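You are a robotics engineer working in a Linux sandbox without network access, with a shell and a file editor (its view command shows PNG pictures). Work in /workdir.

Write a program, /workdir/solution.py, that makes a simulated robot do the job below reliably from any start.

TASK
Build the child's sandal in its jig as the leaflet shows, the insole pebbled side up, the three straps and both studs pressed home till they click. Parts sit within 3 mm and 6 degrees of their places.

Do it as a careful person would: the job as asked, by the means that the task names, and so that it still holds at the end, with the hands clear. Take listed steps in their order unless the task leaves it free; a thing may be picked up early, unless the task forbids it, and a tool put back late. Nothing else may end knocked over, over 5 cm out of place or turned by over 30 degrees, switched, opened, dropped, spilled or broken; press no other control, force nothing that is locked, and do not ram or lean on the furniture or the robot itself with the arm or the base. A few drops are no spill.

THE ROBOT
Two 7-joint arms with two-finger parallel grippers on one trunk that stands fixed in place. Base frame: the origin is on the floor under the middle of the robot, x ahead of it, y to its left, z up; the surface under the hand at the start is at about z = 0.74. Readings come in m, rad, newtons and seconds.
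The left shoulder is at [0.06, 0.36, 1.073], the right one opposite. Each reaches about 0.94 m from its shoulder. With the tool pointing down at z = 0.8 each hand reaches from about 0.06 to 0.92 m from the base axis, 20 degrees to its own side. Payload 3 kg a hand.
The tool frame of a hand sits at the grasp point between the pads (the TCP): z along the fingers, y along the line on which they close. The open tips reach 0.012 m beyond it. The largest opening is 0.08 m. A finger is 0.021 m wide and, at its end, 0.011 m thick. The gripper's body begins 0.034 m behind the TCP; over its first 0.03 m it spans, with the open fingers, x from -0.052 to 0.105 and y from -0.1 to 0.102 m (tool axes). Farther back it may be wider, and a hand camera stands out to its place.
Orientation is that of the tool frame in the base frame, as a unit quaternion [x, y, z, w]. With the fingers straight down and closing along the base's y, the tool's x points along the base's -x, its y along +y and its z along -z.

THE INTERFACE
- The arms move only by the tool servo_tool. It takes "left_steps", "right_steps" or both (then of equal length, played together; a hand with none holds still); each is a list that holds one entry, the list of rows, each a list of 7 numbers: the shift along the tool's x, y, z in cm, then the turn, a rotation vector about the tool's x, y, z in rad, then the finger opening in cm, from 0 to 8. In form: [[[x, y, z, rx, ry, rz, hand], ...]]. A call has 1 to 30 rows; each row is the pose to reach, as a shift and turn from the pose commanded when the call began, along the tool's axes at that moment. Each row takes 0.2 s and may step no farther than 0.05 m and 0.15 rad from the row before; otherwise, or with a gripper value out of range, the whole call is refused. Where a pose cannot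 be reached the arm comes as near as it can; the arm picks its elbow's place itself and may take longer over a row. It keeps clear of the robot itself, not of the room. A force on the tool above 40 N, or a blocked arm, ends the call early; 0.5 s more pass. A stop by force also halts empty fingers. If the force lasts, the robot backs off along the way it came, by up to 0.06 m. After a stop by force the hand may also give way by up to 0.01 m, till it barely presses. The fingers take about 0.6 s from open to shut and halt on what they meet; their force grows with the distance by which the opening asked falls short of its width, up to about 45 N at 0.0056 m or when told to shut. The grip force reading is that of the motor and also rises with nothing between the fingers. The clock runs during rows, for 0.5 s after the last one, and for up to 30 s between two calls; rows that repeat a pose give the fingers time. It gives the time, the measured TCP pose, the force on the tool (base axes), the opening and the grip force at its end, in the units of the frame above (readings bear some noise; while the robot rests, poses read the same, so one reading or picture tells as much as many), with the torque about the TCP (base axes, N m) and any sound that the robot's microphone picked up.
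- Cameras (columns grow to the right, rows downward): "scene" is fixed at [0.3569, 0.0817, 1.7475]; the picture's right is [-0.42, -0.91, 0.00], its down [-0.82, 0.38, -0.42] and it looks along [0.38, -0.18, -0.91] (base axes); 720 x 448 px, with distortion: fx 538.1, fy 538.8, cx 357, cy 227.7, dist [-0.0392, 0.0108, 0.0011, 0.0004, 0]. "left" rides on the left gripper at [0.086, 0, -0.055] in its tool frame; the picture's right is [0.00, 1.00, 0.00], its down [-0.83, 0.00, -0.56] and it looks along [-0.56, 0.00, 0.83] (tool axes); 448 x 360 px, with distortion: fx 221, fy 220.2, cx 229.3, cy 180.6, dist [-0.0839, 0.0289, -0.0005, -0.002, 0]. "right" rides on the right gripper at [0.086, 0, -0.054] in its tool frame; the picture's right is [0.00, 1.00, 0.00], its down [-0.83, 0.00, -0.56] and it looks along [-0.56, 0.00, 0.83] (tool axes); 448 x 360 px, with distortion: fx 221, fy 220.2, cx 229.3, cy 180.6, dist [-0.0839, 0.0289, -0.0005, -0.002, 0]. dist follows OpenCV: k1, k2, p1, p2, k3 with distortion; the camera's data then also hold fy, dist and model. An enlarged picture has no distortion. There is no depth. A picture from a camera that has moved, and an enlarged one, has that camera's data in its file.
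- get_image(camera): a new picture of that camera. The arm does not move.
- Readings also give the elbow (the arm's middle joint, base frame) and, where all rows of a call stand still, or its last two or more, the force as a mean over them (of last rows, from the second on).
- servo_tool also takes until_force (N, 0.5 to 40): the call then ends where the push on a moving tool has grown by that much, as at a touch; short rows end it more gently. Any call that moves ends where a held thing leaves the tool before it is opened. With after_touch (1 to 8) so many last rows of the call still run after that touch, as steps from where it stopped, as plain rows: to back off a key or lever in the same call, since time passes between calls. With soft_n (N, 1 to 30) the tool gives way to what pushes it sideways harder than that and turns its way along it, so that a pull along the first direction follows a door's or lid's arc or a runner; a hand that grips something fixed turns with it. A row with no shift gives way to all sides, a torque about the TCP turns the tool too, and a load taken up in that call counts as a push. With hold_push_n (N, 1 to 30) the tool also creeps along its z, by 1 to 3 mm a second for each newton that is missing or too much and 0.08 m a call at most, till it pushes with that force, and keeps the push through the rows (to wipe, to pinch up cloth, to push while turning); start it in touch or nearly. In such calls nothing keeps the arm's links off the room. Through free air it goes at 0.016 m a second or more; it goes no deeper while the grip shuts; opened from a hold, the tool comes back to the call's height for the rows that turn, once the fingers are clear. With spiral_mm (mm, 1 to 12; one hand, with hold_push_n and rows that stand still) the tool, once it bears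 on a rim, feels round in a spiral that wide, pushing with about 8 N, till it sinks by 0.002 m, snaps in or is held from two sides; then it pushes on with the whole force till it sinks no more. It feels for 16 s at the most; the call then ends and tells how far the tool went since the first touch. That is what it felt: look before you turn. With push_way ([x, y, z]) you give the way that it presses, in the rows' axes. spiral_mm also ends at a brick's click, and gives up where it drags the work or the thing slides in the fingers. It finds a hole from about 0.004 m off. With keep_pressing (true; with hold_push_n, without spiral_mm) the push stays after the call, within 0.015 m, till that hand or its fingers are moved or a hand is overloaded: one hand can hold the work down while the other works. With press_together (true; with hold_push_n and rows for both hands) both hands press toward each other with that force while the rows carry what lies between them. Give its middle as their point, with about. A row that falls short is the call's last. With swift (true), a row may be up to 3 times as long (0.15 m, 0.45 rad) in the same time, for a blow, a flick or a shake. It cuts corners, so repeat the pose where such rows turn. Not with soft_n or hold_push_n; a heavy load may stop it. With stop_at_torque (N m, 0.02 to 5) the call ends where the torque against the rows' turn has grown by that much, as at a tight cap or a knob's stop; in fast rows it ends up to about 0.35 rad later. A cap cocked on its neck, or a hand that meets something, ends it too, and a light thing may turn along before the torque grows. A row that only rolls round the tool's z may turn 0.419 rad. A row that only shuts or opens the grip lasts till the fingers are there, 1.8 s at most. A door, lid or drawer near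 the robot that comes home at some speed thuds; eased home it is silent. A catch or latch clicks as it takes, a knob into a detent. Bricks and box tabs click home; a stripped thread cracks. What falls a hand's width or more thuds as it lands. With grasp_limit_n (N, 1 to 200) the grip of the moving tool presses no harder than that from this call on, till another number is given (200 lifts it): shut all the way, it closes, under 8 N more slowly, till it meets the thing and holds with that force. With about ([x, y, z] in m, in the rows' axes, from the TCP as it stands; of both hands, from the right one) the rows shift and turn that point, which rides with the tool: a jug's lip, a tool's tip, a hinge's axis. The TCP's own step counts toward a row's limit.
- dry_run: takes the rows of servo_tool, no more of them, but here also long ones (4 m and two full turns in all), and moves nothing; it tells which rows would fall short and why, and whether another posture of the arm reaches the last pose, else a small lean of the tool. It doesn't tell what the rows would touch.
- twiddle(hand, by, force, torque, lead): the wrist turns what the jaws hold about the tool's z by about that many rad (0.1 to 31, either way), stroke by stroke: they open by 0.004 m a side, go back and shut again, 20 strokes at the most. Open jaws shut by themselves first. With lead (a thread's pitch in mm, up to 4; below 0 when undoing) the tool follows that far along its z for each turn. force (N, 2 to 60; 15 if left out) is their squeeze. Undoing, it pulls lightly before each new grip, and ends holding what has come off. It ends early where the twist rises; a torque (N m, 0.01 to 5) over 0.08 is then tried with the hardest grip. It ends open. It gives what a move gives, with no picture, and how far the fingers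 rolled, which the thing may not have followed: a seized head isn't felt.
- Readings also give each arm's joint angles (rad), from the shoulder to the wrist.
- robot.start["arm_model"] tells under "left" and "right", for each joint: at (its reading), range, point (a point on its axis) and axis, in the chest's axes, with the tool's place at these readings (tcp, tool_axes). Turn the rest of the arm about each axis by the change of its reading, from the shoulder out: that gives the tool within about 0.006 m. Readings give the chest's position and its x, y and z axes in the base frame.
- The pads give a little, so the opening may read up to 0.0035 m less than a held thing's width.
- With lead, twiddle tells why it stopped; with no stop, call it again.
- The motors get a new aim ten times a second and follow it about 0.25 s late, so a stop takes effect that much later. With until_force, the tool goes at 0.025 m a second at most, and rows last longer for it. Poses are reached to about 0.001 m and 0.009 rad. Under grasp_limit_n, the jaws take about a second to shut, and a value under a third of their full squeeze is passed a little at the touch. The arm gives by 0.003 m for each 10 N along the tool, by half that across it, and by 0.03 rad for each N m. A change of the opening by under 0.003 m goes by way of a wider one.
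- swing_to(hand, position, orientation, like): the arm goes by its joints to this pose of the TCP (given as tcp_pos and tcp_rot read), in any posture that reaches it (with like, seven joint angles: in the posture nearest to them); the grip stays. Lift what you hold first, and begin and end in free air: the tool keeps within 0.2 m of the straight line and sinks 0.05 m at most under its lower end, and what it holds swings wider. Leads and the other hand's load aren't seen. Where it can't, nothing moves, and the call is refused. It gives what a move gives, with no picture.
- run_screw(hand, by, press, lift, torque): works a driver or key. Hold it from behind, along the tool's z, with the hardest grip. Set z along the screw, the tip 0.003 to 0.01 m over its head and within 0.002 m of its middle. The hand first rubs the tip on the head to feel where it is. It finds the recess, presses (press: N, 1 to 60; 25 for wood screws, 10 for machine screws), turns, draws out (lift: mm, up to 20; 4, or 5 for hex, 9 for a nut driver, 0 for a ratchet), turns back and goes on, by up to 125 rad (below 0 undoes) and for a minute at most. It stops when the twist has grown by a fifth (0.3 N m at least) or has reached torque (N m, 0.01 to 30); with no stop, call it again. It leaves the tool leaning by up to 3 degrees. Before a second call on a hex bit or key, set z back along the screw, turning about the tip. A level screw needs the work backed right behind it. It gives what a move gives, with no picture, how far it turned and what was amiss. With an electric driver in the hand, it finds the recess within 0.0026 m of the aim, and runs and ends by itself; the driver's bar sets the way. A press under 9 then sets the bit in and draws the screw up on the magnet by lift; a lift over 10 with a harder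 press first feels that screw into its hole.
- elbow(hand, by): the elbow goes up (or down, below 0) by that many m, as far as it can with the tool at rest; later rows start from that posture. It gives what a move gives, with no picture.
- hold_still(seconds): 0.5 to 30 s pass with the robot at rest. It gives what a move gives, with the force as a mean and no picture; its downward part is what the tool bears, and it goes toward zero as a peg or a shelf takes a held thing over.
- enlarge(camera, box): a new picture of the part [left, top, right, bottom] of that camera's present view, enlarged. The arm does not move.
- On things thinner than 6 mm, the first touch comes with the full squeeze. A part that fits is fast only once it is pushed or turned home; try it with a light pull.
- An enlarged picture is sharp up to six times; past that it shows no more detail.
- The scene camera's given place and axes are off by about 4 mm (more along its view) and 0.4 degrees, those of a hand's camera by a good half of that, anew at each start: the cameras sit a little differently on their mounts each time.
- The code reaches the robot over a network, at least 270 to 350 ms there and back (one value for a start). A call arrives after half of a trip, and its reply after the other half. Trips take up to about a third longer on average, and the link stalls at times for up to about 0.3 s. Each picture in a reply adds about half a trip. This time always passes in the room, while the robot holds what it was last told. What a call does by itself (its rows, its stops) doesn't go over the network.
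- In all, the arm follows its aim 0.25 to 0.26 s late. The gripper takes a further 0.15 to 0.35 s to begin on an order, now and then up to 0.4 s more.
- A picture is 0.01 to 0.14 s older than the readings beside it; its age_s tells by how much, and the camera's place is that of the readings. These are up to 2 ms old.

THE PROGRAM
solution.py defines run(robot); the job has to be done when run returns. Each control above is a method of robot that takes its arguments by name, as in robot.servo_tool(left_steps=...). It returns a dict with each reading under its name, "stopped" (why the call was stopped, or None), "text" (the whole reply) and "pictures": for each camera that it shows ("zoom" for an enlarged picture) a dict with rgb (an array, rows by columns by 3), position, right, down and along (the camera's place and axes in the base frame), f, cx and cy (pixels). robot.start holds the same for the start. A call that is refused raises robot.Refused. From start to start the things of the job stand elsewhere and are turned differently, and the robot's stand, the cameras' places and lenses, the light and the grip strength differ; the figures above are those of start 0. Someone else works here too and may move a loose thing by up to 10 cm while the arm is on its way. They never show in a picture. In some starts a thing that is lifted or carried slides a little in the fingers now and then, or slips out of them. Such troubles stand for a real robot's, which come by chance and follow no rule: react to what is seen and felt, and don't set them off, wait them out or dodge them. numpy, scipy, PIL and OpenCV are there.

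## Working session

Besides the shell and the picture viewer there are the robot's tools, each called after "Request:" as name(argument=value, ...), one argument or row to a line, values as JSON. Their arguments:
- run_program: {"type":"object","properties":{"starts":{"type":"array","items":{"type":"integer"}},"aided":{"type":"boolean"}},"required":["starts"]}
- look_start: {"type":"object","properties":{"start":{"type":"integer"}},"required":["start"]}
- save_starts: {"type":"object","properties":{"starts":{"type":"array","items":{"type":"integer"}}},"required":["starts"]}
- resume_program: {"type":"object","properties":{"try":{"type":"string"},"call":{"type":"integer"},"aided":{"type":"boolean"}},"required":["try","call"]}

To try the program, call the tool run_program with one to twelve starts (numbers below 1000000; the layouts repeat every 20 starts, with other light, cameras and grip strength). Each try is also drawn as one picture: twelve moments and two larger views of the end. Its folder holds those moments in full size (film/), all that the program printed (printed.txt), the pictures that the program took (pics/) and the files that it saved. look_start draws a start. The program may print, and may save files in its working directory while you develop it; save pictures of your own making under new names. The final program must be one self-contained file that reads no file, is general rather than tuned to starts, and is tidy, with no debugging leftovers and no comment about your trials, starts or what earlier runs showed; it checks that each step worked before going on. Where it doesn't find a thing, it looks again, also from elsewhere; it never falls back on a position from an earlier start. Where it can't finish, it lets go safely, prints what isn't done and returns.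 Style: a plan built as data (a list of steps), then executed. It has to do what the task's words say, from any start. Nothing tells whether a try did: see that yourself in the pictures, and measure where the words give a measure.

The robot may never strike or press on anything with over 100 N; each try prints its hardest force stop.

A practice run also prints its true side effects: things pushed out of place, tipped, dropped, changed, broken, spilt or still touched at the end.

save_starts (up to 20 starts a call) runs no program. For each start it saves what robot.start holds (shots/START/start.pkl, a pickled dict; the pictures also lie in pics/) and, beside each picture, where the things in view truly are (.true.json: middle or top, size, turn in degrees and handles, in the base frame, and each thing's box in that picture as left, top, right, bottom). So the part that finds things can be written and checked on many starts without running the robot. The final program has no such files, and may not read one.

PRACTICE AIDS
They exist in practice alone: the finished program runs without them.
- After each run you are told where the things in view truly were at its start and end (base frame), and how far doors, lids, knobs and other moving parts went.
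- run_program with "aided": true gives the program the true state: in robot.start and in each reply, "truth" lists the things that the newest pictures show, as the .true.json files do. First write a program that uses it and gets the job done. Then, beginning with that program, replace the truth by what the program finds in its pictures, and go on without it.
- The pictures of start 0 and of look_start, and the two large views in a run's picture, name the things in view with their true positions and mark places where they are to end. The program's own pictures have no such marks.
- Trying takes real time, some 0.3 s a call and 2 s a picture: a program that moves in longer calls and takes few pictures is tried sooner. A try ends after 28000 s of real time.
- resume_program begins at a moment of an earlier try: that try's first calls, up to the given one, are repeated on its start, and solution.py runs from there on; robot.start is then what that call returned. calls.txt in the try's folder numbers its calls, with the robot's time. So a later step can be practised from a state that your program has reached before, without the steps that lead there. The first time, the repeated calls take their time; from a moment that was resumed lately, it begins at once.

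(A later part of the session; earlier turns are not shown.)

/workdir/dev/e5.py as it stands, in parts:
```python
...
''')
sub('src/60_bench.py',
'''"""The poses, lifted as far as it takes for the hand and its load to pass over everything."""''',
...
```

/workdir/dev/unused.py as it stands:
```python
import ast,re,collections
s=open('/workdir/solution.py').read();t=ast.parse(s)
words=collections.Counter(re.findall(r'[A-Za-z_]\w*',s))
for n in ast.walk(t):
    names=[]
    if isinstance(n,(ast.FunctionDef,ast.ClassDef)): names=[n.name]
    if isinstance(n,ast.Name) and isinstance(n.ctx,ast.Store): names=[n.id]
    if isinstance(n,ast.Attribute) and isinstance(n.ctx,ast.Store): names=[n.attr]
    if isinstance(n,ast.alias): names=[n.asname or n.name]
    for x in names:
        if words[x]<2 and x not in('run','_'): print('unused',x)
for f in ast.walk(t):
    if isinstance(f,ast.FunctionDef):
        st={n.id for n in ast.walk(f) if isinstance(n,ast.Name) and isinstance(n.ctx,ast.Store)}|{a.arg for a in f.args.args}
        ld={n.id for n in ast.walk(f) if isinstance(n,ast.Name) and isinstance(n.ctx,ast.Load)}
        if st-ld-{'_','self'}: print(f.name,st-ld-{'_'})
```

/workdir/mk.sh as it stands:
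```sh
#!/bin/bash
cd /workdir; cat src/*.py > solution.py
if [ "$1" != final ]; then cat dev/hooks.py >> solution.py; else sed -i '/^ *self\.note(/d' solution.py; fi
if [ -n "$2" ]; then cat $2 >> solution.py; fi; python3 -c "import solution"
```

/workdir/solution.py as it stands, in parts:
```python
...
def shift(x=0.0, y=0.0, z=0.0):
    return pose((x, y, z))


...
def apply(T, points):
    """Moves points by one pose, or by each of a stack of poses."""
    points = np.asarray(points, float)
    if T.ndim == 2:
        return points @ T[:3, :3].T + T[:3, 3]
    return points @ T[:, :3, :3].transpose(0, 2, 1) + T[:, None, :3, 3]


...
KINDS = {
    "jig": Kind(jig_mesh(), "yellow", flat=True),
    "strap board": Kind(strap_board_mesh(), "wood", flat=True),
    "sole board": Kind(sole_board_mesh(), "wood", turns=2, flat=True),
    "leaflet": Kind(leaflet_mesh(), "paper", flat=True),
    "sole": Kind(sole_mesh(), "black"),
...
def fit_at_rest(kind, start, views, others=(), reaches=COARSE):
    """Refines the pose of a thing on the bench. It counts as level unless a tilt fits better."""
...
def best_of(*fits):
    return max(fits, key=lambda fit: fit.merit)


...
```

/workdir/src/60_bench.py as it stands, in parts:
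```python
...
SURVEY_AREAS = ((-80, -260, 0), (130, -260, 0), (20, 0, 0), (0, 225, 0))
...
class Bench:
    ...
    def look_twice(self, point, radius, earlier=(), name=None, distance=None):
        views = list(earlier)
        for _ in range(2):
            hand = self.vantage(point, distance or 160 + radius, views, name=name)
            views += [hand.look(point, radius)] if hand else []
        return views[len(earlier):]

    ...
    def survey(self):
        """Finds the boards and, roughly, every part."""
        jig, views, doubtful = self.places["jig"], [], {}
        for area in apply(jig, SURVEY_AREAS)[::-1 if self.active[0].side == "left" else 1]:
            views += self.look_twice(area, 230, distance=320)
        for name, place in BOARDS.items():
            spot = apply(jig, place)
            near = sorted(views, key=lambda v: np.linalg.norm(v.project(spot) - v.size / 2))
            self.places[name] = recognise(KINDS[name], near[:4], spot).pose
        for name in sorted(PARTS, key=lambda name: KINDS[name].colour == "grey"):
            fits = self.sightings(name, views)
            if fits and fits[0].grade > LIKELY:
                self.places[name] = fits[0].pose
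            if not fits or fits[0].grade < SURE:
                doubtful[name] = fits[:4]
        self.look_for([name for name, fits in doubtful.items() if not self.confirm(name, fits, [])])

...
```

```bash
cd /workdir; cat src/70_building.py src/80_plan.py
```

```text
# ---------------------------------------------------------------- building

@dataclass
class Seat:
    """How a part goes in. It meets the mouth `entry` above its place and is guided over the next
    `lead_in`. It may be let go `proud` above its place, or is pushed till it `clicks`."""
    entry: float
    lead_in: float = 0.0
    proud: float = 1.0
    clicks: bool = False


@dataclass
class Looking:
    """A step that only looks, by that method of the Bench."""
    method: Callable


@dataclass
class Fitting:
    """A step that sets a part on a base; `place` is its pose there."""
    part: str
    base: str
    place: np.ndarray
    seat: Seat


@dataclass
class Check:
    """A step that makes sure that some parts are still in their places."""
    parts: tuple


@dataclass
class Load:
    """A part in the fingers: its pose in the tool frame, the grasp, and where it was taken from."""
    name: str
    held: np.ndarray
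    grasp: Grasp
    source: np.ndarray

    @property
    def kind(self):
        return KINDS[self.name]


SQUEEZE, BLOCKED, SEATING, CLICKING = 40, 4.5, 9.0, 30.0
GIVE_ALONG, GIVE_ACROSS = 0.3, 0.15
ROUNDS, ATTEMPTS = 3, 7
UNTURNED, TURNED = (3, 3, 3, 0.005, 0.005, 0.005), (3, 3, 3, 3, 3, 3)
OTHER_RESTS = {"heel strap": turn(Y, -45), "shank": turn(X, 90),
               **dict.fromkeys(("ring", "core", "pink stud", "yellow stud"), turn(Y, 90))}
PRESS_POINTS = {
    "sole": [(x, 0, RIM + 1) for x in (-70, -35, 70, 85)],
    "cushion": [(0, 0, INSERT)], "shank": [(-14, 0, INSERT), (14, 0, INSERT)],
    "ring": [(0, 0, INSERT)], "core": [(0, 0, INSERT)],
    "insole": [(x, 0, 7.2) for x in (-60, -35, 0, 60, 83)],
    "toe strap": [(0, 0, POST_FOOT["toe strap"] + 7)],
    "instep strap": [(0, 0, POST_FOOT["instep strap"] + 7)],
    "heel strap": [(0, 31, 36.4), (0, -31, 36.4)],
    "pink stud": [(0, 0, 13)], "yellow stud": [(0, 0, 13)],
}


def giving_way(hand):
    """A level shift that takes most of the sideways force off a hand."""
    return 0.6 * GIVE_ACROSS * hand.force * (1, 1, 0)


class Builder:
    """Carries out steps, checking each."""

    def __init__(self, robot):
        self.bench = Bench(robot)
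        self.begun, self.done, self.clicks = {}, set(), dict.fromkeys(PARTS, 0)

    def goal(self, step):
        return self.bench.places[step.base] @ step.place

    def clicked(self, name):
        """Whether a part has clicked in and not popped out again, going by what was heard while
        it was worked on."""
        for hand in self.bench.hands:
            self.clicks[name], hand.clicks = max(0, self.clicks[name] + hand.clicks), 0
        return self.clicks[name] > 0

    # ------------------------------------------------------------ taking and letting go

    def pick(self, name, carry):
        bench, hand, kind = self.bench, carry.hand, KINDS[name]
        at, width = bench.places[name], carry.grasp.width
        target = at @ carry.grasp.tool
        across = (target @ turn(X, -carry.grasp.skew))[:3, 1]
        upward = unit(Z - across[2] * across)
        bench.travel(hand, target)
        hand.set_fingers(width + 2 * carry.gap)
        view = hand.look(bench.centre(name), kind.mesh.radius + 14)
        fit = refine(kind, at, [view], bench.shapes(name), SLIDING)
        distance, turned = mismatch(kind, fit.pose, at)
        if fit.grades[0] is not None and (fit.grade < LIKELY or distance > 1.8 or turned > 4):
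            raise Trouble(f"the {name} has moved")
        bench.snags += [target, target @ turn(Z, 180)]
        near = way_out(kind, at, target, width + 2 * carry.gap, upward) @ target
        above = pose(upward * (hand.aim - near)[2, 3] / upward[2]) @ near
        if np.linalg.norm((above - hand.aim)[:3, 3]) > 2:
            hand.move(above)
        if hand.feel(near, 8, step=5) or hand.feel(target, 5, step=1.5):
            if np.linalg.norm((hand.tool - target)[:3, 3]) > 2.5:
                raise Trouble(f"the fingers met something by the {name}")
            hand.move(shift(z=0.4) @ hand.aim)
        hand.set_fingers(0, grasp_limit_n=SQUEEZE)
        if not carry.grasp.holds(hand.opening):
            hand.set_fingers(width + 2 * carry.gap)
            raise Trouble(f"the fingers did not close on the {name}")
        del bench.snags[-2:]
        hand.load = Load(name, inv(hand.tool) @ bench.places.pop(name), carry.grasp, at)
        hand.move(shift(z=15) @ hand.aim, step=4)

    def check_load(self, hand):
        """Measures how the part sits in the fingers. One camera tells little about depth, so of
        the poses along its line of sight this takes the one nearest to a slide straight down."""
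        load, kind = hand.load, hand.load.kind
        if not load.grasp.holds(hand.opening):
            raise Trouble(f"the {load.name} slipped out of the fingers")
        view = hand.look(apply(hand.tool @ load.held, kind.mesh.centre), kind.mesh.radius + 14)
        at = view.tool @ load.held
        fit = best_of(*(refine(kind, shift(z=-slide) @ at, [view], (), UNTURNED, FINE)
                        for slide in (0, 3.5, 7)))
        reaches = COARSE[1:] if fit.grade < SURE else FINE
        turned = refine(kind, fit.pose, [view], (), TURNED, reaches)
        self.note("hold", fit.grade, turned.grade, mismatch(kind, turned.pose, at)[1])
        fit = turned if turned.grade > fit.grade + 0.05 else fit
        if fit.grade < LIKELY:
            raise Trouble(f"the {load.name} is not as it should be in the fingers")
        grip = apply(load.grasp.tool, 8 * Z)
        moved, ray = apply(fit.pose, grip) - apply(at, grip), unit(apply(at, grip) - view.eye)
        weights = ray * (2, 2, 0.15)
        depth = -(weights @ moved) / (weights @ ray + (kind.mesh.radius / 70) ** 2)
        load.held = inv(view.tool) @ pose(depth * ray) @ fit.pose
        load.held[1, 3] -= apply(load.held, grip)[1]

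    def view_load(self, hand):
        """Measures the load with both cameras, while the hands are near each other."""
        load, kind, at = hand.load, hand.load.kind, hand.tool @ hand.load.held
        centre = apply(at, kind.mesh.centre)
        views = [each.look(centre, kind.mesh.radius + 14) for each in self.bench.hands]
        fingers = [(view.fingers, view.tool) for view in views]
        fit = refine(kind, at, views, fingers, (5, 5, 5, 8, 8, 8))
        self.note("both", fit.grades, mismatch(kind, fit.pose, at))
        if fit.grade < LIKELY:
            raise Trouble(f"the {load.name} is not as it should be in the fingers")
        load.held = inv(hand.tool) @ fit.pose
        return fit.pose

    def hand_over(self, carry):
        """Passes the load to the other hand. Gives that hand's carry."""
        bench, giver, taker, grasp = self.bench, carry.hand, carry.onward.hand, carry.onward.grasp
        load = giver.load
        bench.travel(giver, carry.goal @ inv(load.held))
        bench.active = [giver, taker]
        bench.glide(taker, giver.tool @ load.held @ grasp.tool @ STANDOFF)
        taker.set_fingers(grasp.width + 3 * PICK_GAP)
        at = self.view_load(giver)
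        taker.move(at @ grasp.tool @ shift(z=-30))
        taken = not taker.feel(at @ grasp.tool, 4, step=2)
        if taken:
            taker.set_fingers(0, grasp_limit_n=SQUEEZE)
            taken = grasp.holds(taker.opening)
        if taken:
            rests = np.array(self.resting_poses(load.name) + [load.source])
            access = Access([taker], bench.relief(), [grasp], rests, PICK_GAP, DROP)
            rest = rests[access.cost.argmin()]
            giver.load, taker.load = None, Load(load.name, inv(taker.tool) @ at, grasp, rest)
        free = giver if taken else taker
        free.set_fingers(free.opening + 3 * PICK_GAP)
        free.move(free.aim @ shift(z=-30), step=5)
        free.move(free.aim @ shift(z=30) @ STANDOFF)
        if not taken:
            raise Trouble(f"the {taker.side} hand did not get hold of the {load.name}")
        self.view_load(taker)
        return carry.onward

    def aim_load(self, hand, goal, proud):
        """The tool's pose that puts the load at its goal, and how far above that it must let go."""
        load = hand.load
        access = Access([hand], self.bench.relief(), [Grasp(inv(load.held), load.grasp.width)],
                        goal @ load.kind.twins(), -1.5, proud + 3)
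        cost = access.cost.ravel()
        if access.clear[0, 0] and np.linalg.norm(rotvec(access.tools[0, 0] @ inv(hand.aim))) < 0.2:
            cost[0] = -10 if access.lift[0, 0] < proud + 1.5 else 10
        if not np.isfinite(cost.min()):
            raise Trouble(f"the {load.name} has slid too far in the fingers")
        return access.tools[cost.argmin(), 0], access.lift[cost.argmin(), 0]

    def bring(self, hand, goal, seat):
        """Carries the load to just above the mouth of its place. Gives what aim_load gives."""
        self.bench.travel(hand, goal @ inv(hand.load.held))
        self.check_load(hand)
        tool, lift = self.aim_load(hand, goal, seat.proud)
        correction = np.linalg.norm(rotvec(tool @ inv(hand.aim)))
        if correction > 0.25:
            self.bench.travel(hand, tool)
        elif correction > 0.06:
            hand.move(shift(z=(hand.aim - tool)[2, 3]) @ tool)
        if hand.feel(shift(z=max(seat.entry, lift) + 7) @ tool, 8, step=5):
            self.bench.snags.append(tool)
            raise Trouble(f"the {hand.load.name} met something on its way down")
        self.check_load(hand)
        return self.aim_load(hand, tool @ hand.load.held, seat.proud)

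    def release(self, hand, at, rise=0.5):
        """Takes the push off the load, opens just wide enough and rises. A finger that has come
        to bear on something is eased off it first, or it would drag that up."""
        give = hand.force * (GIVE_ACROSS, GIVE_ACROSS, GIVE_ALONG) * (hand.force[2] > 2)
        hand.move(pose(give + rise * Z) @ hand.aim, step=2)
        load, hand.load = hand.load, None
        self.bench.places[load.name] = at
        hand.set_fingers(hand.opening + 5.2)
        if np.linalg.norm(hand.force[:2]) > 1.5:
            hand.move(pose(giving_way(hand) + 0.8 * unit(hand.force * (1, 1, 0))) @ hand.aim)
        clear = way_out(load.kind, hand.aim @ load.held, hand.aim, load.grasp.width + 2) @ hand.aim
        hand.move(clear, shift(z=8) @ clear, step=4)

    def set_down(self, hand, tool):
        """Lowers the load till it stands on something, and leaves it there."""
        if not hand.feel(shift(z=4) @ tool, 6, step=3):
            hand.feel(shift(z=-1) @ tool, 3.5)
        self.release(hand, hand.tool @ hand.load.held, 1.0)

    def put_aside(self, carry):
        hand, tool = carry.hand, carry.goal @ carry.grasp.tool
        if carry.grasp.slack:
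            self.bench.travel(hand, tool)
        else:
            tool, lift = self.bring(hand, carry.goal, Seat(0, proud=DROP))
            tool = shift(z=lift) @ tool
        self.set_down(hand, tool)

    def make_safe(self):
        """Puts back what a hand still holds, or notes where a part was lost."""
        bench = self.bench
        for hand in bench.hands:
            for _ in range(3):
                load = hand.load
                if load and hand.opening < max(load.grasp.width - 8, 0.8):
                    height = hand.tool[2, 3] - (load.source @ load.grasp.tool)[2, 3]
                    bench.places[load.name] = shift(z=-height) @ hand.tool @ load.held
                    hand.load = None
                elif load:
                    try:
                        bench.travel(hand, load.source @ load.grasp.tool)
                        self.set_down(hand, load.source @ load.grasp.tool)
                    except Trouble as trouble:
                        print(f"While putting the {load.name} back, {trouble}.")

    def recover(self, step):
        """After a trouble: empties the hands and measures the other loose parts again."""
        self.make_safe()
        self.bench.look_for([name for name in PARTS if name not in (step.part, *self.done)])

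    def withdraw(self):
        """Leaves the hands empty and clear of the work."""
        self.make_safe()
        for hand in self.bench.active:
            for _ in range(ROUNDS):
                try:
                    self.bench.glide(hand, hand.park)
                    break
                except Trouble as trouble:
                    print(f"While withdrawing, {trouble}.")

    def follow_jig(self):
        """Tells whether the work has moved. A bare sole that has ridden up is put back; if the jig
        has shifted, all that is built is moved along with it."""
        places, name = self.bench.places, "sole" if "sole" in self.done else "jig"
        before = places[name]
        self.bench.measure(name)
        at, places[name] = places[name], before
        if apply(at - before, JIG_ENDS)[:, 2].max() > 4:
            bare = "insole" not in self.begun
            if bare:
                self.fit(self.begun["sole"])
            return bare
        twist = np.r_[(at - before)[:2, 3], 0, rotvec(at @ inv(before)) * Z]
        if np.linalg.norm(twist * (1, 1, 0, 0, 0, 70)) < 1.3:
            return False
        for part in ("jig", *self.done):
            places[part] = nudge(places[part], twist, before[:3, 3])
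        return True

    # ------------------------------------------------------------ setting parts in

    def way_in(self, hand, seat):
        """The direction in which a blocked part has to move: with the push of a lead-in, or else
        away from the side on which it bears."""
        force, torque, load = hand.force, hand.torque, hand.load
        if seat.lead_in:
            return unit(force * (1, 1, 0))
        at = hand.tool @ load.held
        lever = apply(at, load.kind.mesh.centre) - hand.tool[:3, 3]
        bearing = np.cross(Z, torque - np.cross(lever, force))
        sides = bearing @ at[:3, :3] / np.ptp(load.kind.mesh.points, axis=0)
        return -unit(at[:3, :2] @ sides[:2] * (1, 1, 0))

    def find_mouth(self, hand, tool, seat, lift):
        """Feels for the way in, till the part is past the lead-in. Tells whether it got there."""
        aside, height = np.zeros(3), max(seat.entry, lift) + 1.5
        inside = max(seat.entry - seat.lead_in - 1.6, lift + 1.4)
        for _ in range(28):
            hand.move(pose(aside + height * Z) @ tool, step=1.5)
            reached = (hand.tool - tool)[2, 3]
            self.note("mouth", height, reached, aside[:2], (hand.tool - tool)[:2, 3], hand.force, hand.torque)
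            if reached < inside:
                return True
            if hand.force[2] > BLOCKED * (2 if seat.lead_in else 1):
                aside, height = 0.8 * aside + 0.65 * self.way_in(hand, seat), reached + 0.7
            else:
                aside, height = aside + giving_way(hand), max(height - 2.2, lift)
        return False

    def push(self, hand, name, seat, depth):
        """Presses down by that depth and a little more, giving way to the sides. Stops at a firm
        push; for a part that has yet to click, at a hard one."""
        bottom = hand.tool[2, 3] - depth - (2 if seat.clicks else 0.6)
        for _ in range(14):
            limit = CLICKING if seat.clicks and not self.clicked(name) else SEATING
            if hand.tool[2, 3] < bottom or hand.force[2] > limit:
                break
            down = 0.5 + min(2, hand.tool[2, 3] - bottom, GIVE_ALONG * (limit - hand.force[2]))
            hand.move(pose(giving_way(hand) - down * Z) @ hand.aim, step=0.8)
            self.note("push", hand.tool[2, 3] - bottom, hand.force, hand.torque, self.clicks[name])

    def insert(self, step, carry):
        hand, seat = carry.hand, step.seat
        tool, lift = self.bring(hand, carry.goal, seat)
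        inside = self.find_mouth(hand, tool, seat, lift)
        if seat.clicks and not inside:
            raise Trouble(f"the {step.part} found no way in")
        if inside and lift > 1 and not seat.clicks:
            hand.feel(shift(z=lift - 0.8) @ tool, 3)
        elif inside:
            self.push(hand, step.part, seat, (hand.tool - tool)[2, 3] - lift)
        self.release(hand, tool @ hand.load.held, 1.0 if lift > 1 else 0.5)

    def press(self, step):
        """Coaxes a part that is nearly in place: shut fingers draw it over and press it down."""
        bench, name, kind = self.bench, step.part, KINDS[step.part]
        at, goal = bench.places[name], self.goal(step)
        if kind.flips and at[2, 2] < 0:
            at = at @ kind.twins()[-1]
        points = np.array(PRESS_POINTS[name])
        taps = pinches((0, 0, 0), [turn(Z, azimuth) for azimuth in range(0, 360, 45)], 0, {0: 0})
        spots = np.array([pose(point) for point in apply(at, points)])
        access = Access(bench.hands, bench.relief(name), taps, spots, 0, 1.5)
        cost = access.cost - 10 * apply(at - goal, points)[:, 2:]
        if not np.isfinite(cost.min()):
            raise Trouble(f"no finger can get at the {name}")
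        number, spot, tap = np.unravel_index(cost.argmin(), cost.shape)
        hand, tool = bench.hands[number], access.tools[spot, tap]
        bench.travel(hand, tool)
        hand.set_fingers(0)
        if hand.feel(shift(z=10) @ tool, 6, step=5):
            raise Trouble(f"the fingers met something above the {name}")
        hand.feel(shift(z=-16) @ tool, 3.5)
        astray = apply(goal - at, points[spot] if name in LONG_PARTS else kind.mesh.centre)
        if not step.seat.clicks:
            over = pose((astray + np.clip(astray, -1.5, 1.5)) * (1, 1, 0) - 1.5 * Z)
            hand.move(shift(z=-1) @ hand.aim, over @ hand.aim, step=0.8)
        self.push(hand, name, step.seat, 3 + abs(astray[2]))
        hand.move(shift(z=25) @ hand.aim, step=4)

    # ------------------------------------------------------------ steps

    def free_spots(self, name):
        """Free, flat patches of the bench, some for each hand and one for both, where a part can be
        left for a while. The long parts have room only where they lay at first."""
        bench, kind = self.bench, KINDS[name]
        if name in LONG_PARTS:
            return [bench.first_seen[name]]
        relief, room = bench.relief(name), int(kind.mesh.radius) + 18
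        highest = relief.grown(room)
        lowest = cv2.erode(relief.maps[0], np.ones((2 * room - 24,) * 2, np.uint8))
        jig, spots = bench.places["jig"], []
        grid = np.meshgrid(np.arange(room - BENCH_FRONT, 121, 10), np.arange(-440, 441, 10), [0])
        grid = apply(jig, np.stack(grid, -1).reshape(-1, 3))
        cells = tuple((grid[:, :2] - Relief.CORNER).astype(int).T)
        grid[:, 2] = highest[cells]
        free = (highest[cells] - lowest[cells] < 1.5) & (grid[:, 2] < TABLE + BOARD + 2)
        crowding = relief.grown(room + 45)[cells] - grid[:, 2]
        for y, spread, count in ((0, 0.5, 1), (200, 2, 2), (-200, 2, 2)):
            effort = np.hypot(grid[:, 0] - 540, (grid[:, 1] - y) / spread) + 2 * crowding
            for _ in range(count):
                choice = np.where(free & (grid[:, 1] * y >= 0), effort, np.inf)
                if np.isfinite(choice.min()):
                    spots.append(grid[choice.argmin()])
                    free &= np.linalg.norm(grid - spots[-1], axis=1) > 110
        return spots

    def resting_poses(self, name):
        kind, relief, spots = KINDS[name], self.bench.relief(name), self.free_spots(name)
        swing = 360 // kind.turns if kind.turns and name not in LONG_PARTS else 45
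        others = rest_at(kind, relief, spots, OTHER_RESTS[name]) if name in OTHER_RESTS else []
        return rest_at(kind, relief, spots, np.eye(4), swing) + others

    def plan(self, step):
        """The part to move next and its carry. If no hand can take the step's part to its place,
        that is a loose part that is in the way, or the part itself, out into the open."""
        bench, name = self.bench, step.part
        middle = np.array([max(540, bench.centre("jig")[0] - 70), 0, TABLE])

        def carry_without(*others):
            return plan_carry(bench.hands, bench.relief(name, *others), name, bench.places[name],
                              self.goal(step), step.seat.proud, lambda: self.resting_poses(name),
                              middle)

        carry = carry_without()
        if carry:
            return name, carry
        ends = np.array([bench.centre(name), self.goal(step)[:3, 3]])
        gaps = {other: np.linalg.norm(bench.centre(other) - ends, axis=1).min()
                for other in PARTS if other in bench.places and other not in (name, *self.done)}
        near = [other for other in sorted(gaps, key=gaps.get)[:3] if gaps[other] < 200]
        for part in [*filter(carry_without, near), name, *near]:
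            if part != name:
                bench.examine(part)
            spots = [spot for spot in self.free_spots(part)
                     if part == name or np.linalg.norm(spot - ends, axis=1).min() > 130]
            carry = plan_removal(bench.hands, bench.relief(part), part, bench.places[part], spots)
            if carry:
                return part, carry
        raise Trouble(f"no hand can take the {name} to its place")

    def offset(self, step):
        """Measures a part and its base. Gives how far the part is from its place. As it cannot
        sink into its base, a little of that is put down to the measurement."""
        bench, kind = self.bench, KINDS[step.part]
        bench.examine(step.part)
        if mismatch(kind, bench.places[step.part], self.goal(step))[0] < 12 and step.base != "jig":
            fit = refine(KINDS[step.base], bench.places[step.base], bench.latest_views,
                         bench.shapes(step.base), (1, 1, 0.01, 0.005, 0.005, 0.1), FINE[1:])
            if fit.grade > LIKELY:
                bench.places[step.base] = fit.pose
        at, goal = bench.places[step.part], self.goal(step)
        sunk = np.clip((apply(goal, kind.mesh.centre) - apply(at, kind.mesh.centre))[2], 0, 3)
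        return mismatch(kind, shift(z=sunk) @ at, goal)

    def settle(self, step):
        """Notes a part as done: level and at its height, but where it was measured to the sides."""
        at, goal, kind = self.bench.places[step.part], self.goal(step), KINDS[step.part]
        twins = goal @ kind.twins()
        twin = twins[np.linalg.norm(rotvec(at @ inv(twins)), axis=1).argmin()]
        centre = apply(goal, kind.mesh.centre)
        aside = (apply(at, kind.mesh.centre) - centre) * (1, 1, 0)
        spin = rotvec(at @ inv(twin)) * Z * bool(kind.turns)
        self.bench.places[step.part] = nudge(goal, np.r_[aside, spin], centre)
        self.done.add(step.part)

    def fit(self, step, covered=False):
        """Works on a part till it is measured in its place. One that has clicked or is covered by
        others is only pressed, as lifting it would lift the sandal."""
        self.begun[step.part], presses = step, 0
        self.done.discard(step.part)
        for attempt in range(ATTEMPTS):
            try:
                distance, turned = self.offset(step)
                clicked = self.clicked(step.part)
                fast = clicked or not step.seat.clicks or presses > 1
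                if distance < min(2 + presses / 5, 2.5) and turned < 4 and fast:
                    self.settle(step)
                    return
                if attempt and self.follow_jig():
                    continue
                nearly_in = distance < step.seat.entry + 1.5 and turned < 30
                if nearly_in and (presses < 2 or covered or clicked):
                    presses += 1
                    self.press(step)
                    continue
                name, carry = self.plan(step)
                self.pick(name, carry)
                presses = self.clicks[step.part] = 0
                if carry.onward:
                    carry = self.hand_over(carry)
                if carry.final:
                    self.insert(step, carry)
                else:
                    self.put_aside(carry)
            except Trouble as trouble:
                print(f"{step.part}: {trouble}; looking again.")
                self.recover(step)
                if step.part not in self.bench.places:
                    raise
        raise Trouble(f"the {step.part} would not go in")

    def look(self, step):
        step.method(self.bench)

    def check(self, step):
        bench = self.bench
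        self.follow_jig()
        views = bench.look_twice(bench.centre("sole") + 10 * Z, 115, distance=230)
        for name in step.parts:
            if name in self.done:
                kind, at, others = KINDS[name], bench.places[name], bench.shapes(name)
                fit = fit_at_rest(kind, at, views, others, FINE)
                self.note("check", name, fit.grades, mismatch(kind, fit.pose, at))
                distance, turned = mismatch(kind, fit.pose, self.goal(self.begun[name]))
                if fit.grade >= LIKELY and distance <= 2.2 and turned <= 5:
                    continue
            self.fit(self.begun[name], covered=name in LONG_PARTS)

    def carry_out(self, step):
        """Does one step of the plan, and starts it over a few times if it fails."""
        actions = {Looking: self.look, Fitting: self.fit, Check: self.check}
        for rounds_left in reversed(range(ROUNDS)):
            try:
                return actions[type(step)](step)
            except (Trouble, ValueError) as trouble:
                if not rounds_left:
                    raise Trouble(trouble) from trouble
                print(f"Starting the step over, because {trouble}.")
                self.make_safe()


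# ---------------------------------------------------------------- the job

POCKET = Seat(entry=BED - POCKET_FLOOR, proud=15)
SOCKET = Seat(entry=TAB, lead_in=3.5, clicks=True)
POST = Seat(entry=7, lead_in=2, clicks=True)

PLAN = [
    Looking(Bench.find_jig),
    Looking(Bench.survey),
    Fitting("sole", "jig", shift(), Seat(entry=10, lead_in=4)),
    Fitting("cushion", "sole", shift(*POCKETS["cushion"], POCKET_FLOOR), POCKET),
    Fitting("shank", "sole", shift(*POCKETS["shank"], POCKET_FLOOR), POCKET),
    Fitting("ring", "sole", shift(*POCKETS["ring"], POCKET_FLOOR), POCKET),
    Fitting("core", "ring", shift(), POCKET),
    Check(("cushion", "shank", "ring", "core")),
    Fitting("insole", "sole", shift(z=BED), Seat(entry=RIM - BED, proud=3)),
    Fitting("toe strap", "sole", shift(*SOCKETS["toe strap"], RIM), SOCKET),
    Fitting("instep strap", "sole", shift(*SOCKETS["instep strap"], RIM), SOCKET),
    Fitting("heel strap", "sole", shift(*SOCKETS["heel strap"], RIM), SOCKET),
    Fitting("pink stud", "toe strap", shift(z=POST_FOOT["toe strap"]), POST),
    Fitting("yellow stud", "instep strap", shift(z=POST_FOOT["instep strap"]), POST),
    Check(("sole", "insole", "toe strap", "instep strap", "heel strap",
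           "pink stud", "yellow stud")),
]


def run(robot):
    builder = Builder(robot)
    try:
        for step in PLAN:
            builder.carry_out(step)
        print("The sandal is built.")
    except Trouble as trouble:
        missing = [step.part for step in PLAN
                   if isinstance(step, Fitting) and step.part not in builder.done]
        print(f"Stopped, because {trouble}. Not done: {', '.join(missing) or 'the last check'}.")
    builder.withdraw()
```

```bash
cd /workdir; cp -r src dev/src_bak_034; python3 - <<'EOF'
p='src/60_bench.py'
s=open(p).read()
old='''        """Finds the boards and, roughly, every part."""
        jig, views, doubtful = self.places["jig"], [], {}
        for area in apply(jig, SURVEY_AREAS)[::-1 if self.active[0].side == "left" else 1]:
            views += self.look_twice(area, 230, distance=320)
'''
new='''        """Measures the leaflet's stand again, and finds the boards and, roughly, every part."""
        jig, views, doubtful = self.places["jig"], [], {}
        for area in apply(jig, SURVEY_AREAS)[::-1 if self.active[0].side == "left" else 1]:
            views += self.look_twice(area, 230, distance=320)
        starts = [shift(y=y) @ self.places["leaflet"] for y in (0, -25, 25)]
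        fits = [fit_at_rest(KINDS["leaflet"], at, views) for at in starts]
        self.places["leaflet"] = best_of(*fits).pose
'''
assert s.count(old)==1
open(p,'w').write(s.replace(old,new))
EOF
./mk.sh final; awk 'length>100' solution.py; python3 dev/unused.py; grep -n "note" solution.py; wc solution.py; cp solution.py dev/final_035.py; cat dev/chk.py
```

```text
1833:        """Puts back what a hand still holds, or notes where a part was lost."""
  2150  12760 106063 solution.py
import sys,glob,json,numpy as np,os
sys.path.insert(0,'/workdir')
from mont import mont
run=sys.argv[1]
sel=[]
for r in sorted(glob.glob(f'/workdir/runs/{run}_start*'),key=lambda s:int(s.split('start')[-1])):
    rows=[]
    for j in sorted(glob.glob(r+'/pics/*zoom.json'),key=lambda s:int(os.path.basename(s).split('_')[0])):
        d=json.load(open(j));p=np.array(d['position']);a=np.array(d['along'])
        ray=a+np.array(d['right'])*(224-d['cx'])/d['f']+np.array(d['down'])*(180-d['cy'])/d['f']
        t=(0.772-p[2])/ray[2];h=p+t*ray
        rows.append((int(os.path.basename(j).split('_')[0]),d['f'],h,np.linalg.norm(h-p),j))
    last=rows[-1]
    # the final check's view gives the sole's centre
    cands=[x for x in rows if abs(x[3]-.23)<.012 and x[0]>100]
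    ref=cands[-1][2]
    c=[x for x in cands if np.linalg.norm(x[2]-ref)<.012 and 250<x[1]<420]
    print(os.path.basename(r),[(x[0],round(x[1]),round(x[3],3)) for x in c])
    sel.append((r,c))
import cv2
ims=[];fin=[]
for r,c in sel:
    k=[x for x in c]
    for lst,xs in ((ims,k[-4:-2]),(fin,k[-2:])):
        for x in xs:
            im=cv2.imread(x[4][:-4]+'png');cv2.putText(im,r.split('_')[-1]+' #'+str(x[0]),(3,16),0,.55,(0,255,255),2);lst.append(im)
mont(ims,'/workdir/pics/chk_a.png',4,1.0);mont(fin,'/workdir/pics/chk_b.png',4,1.0)
```

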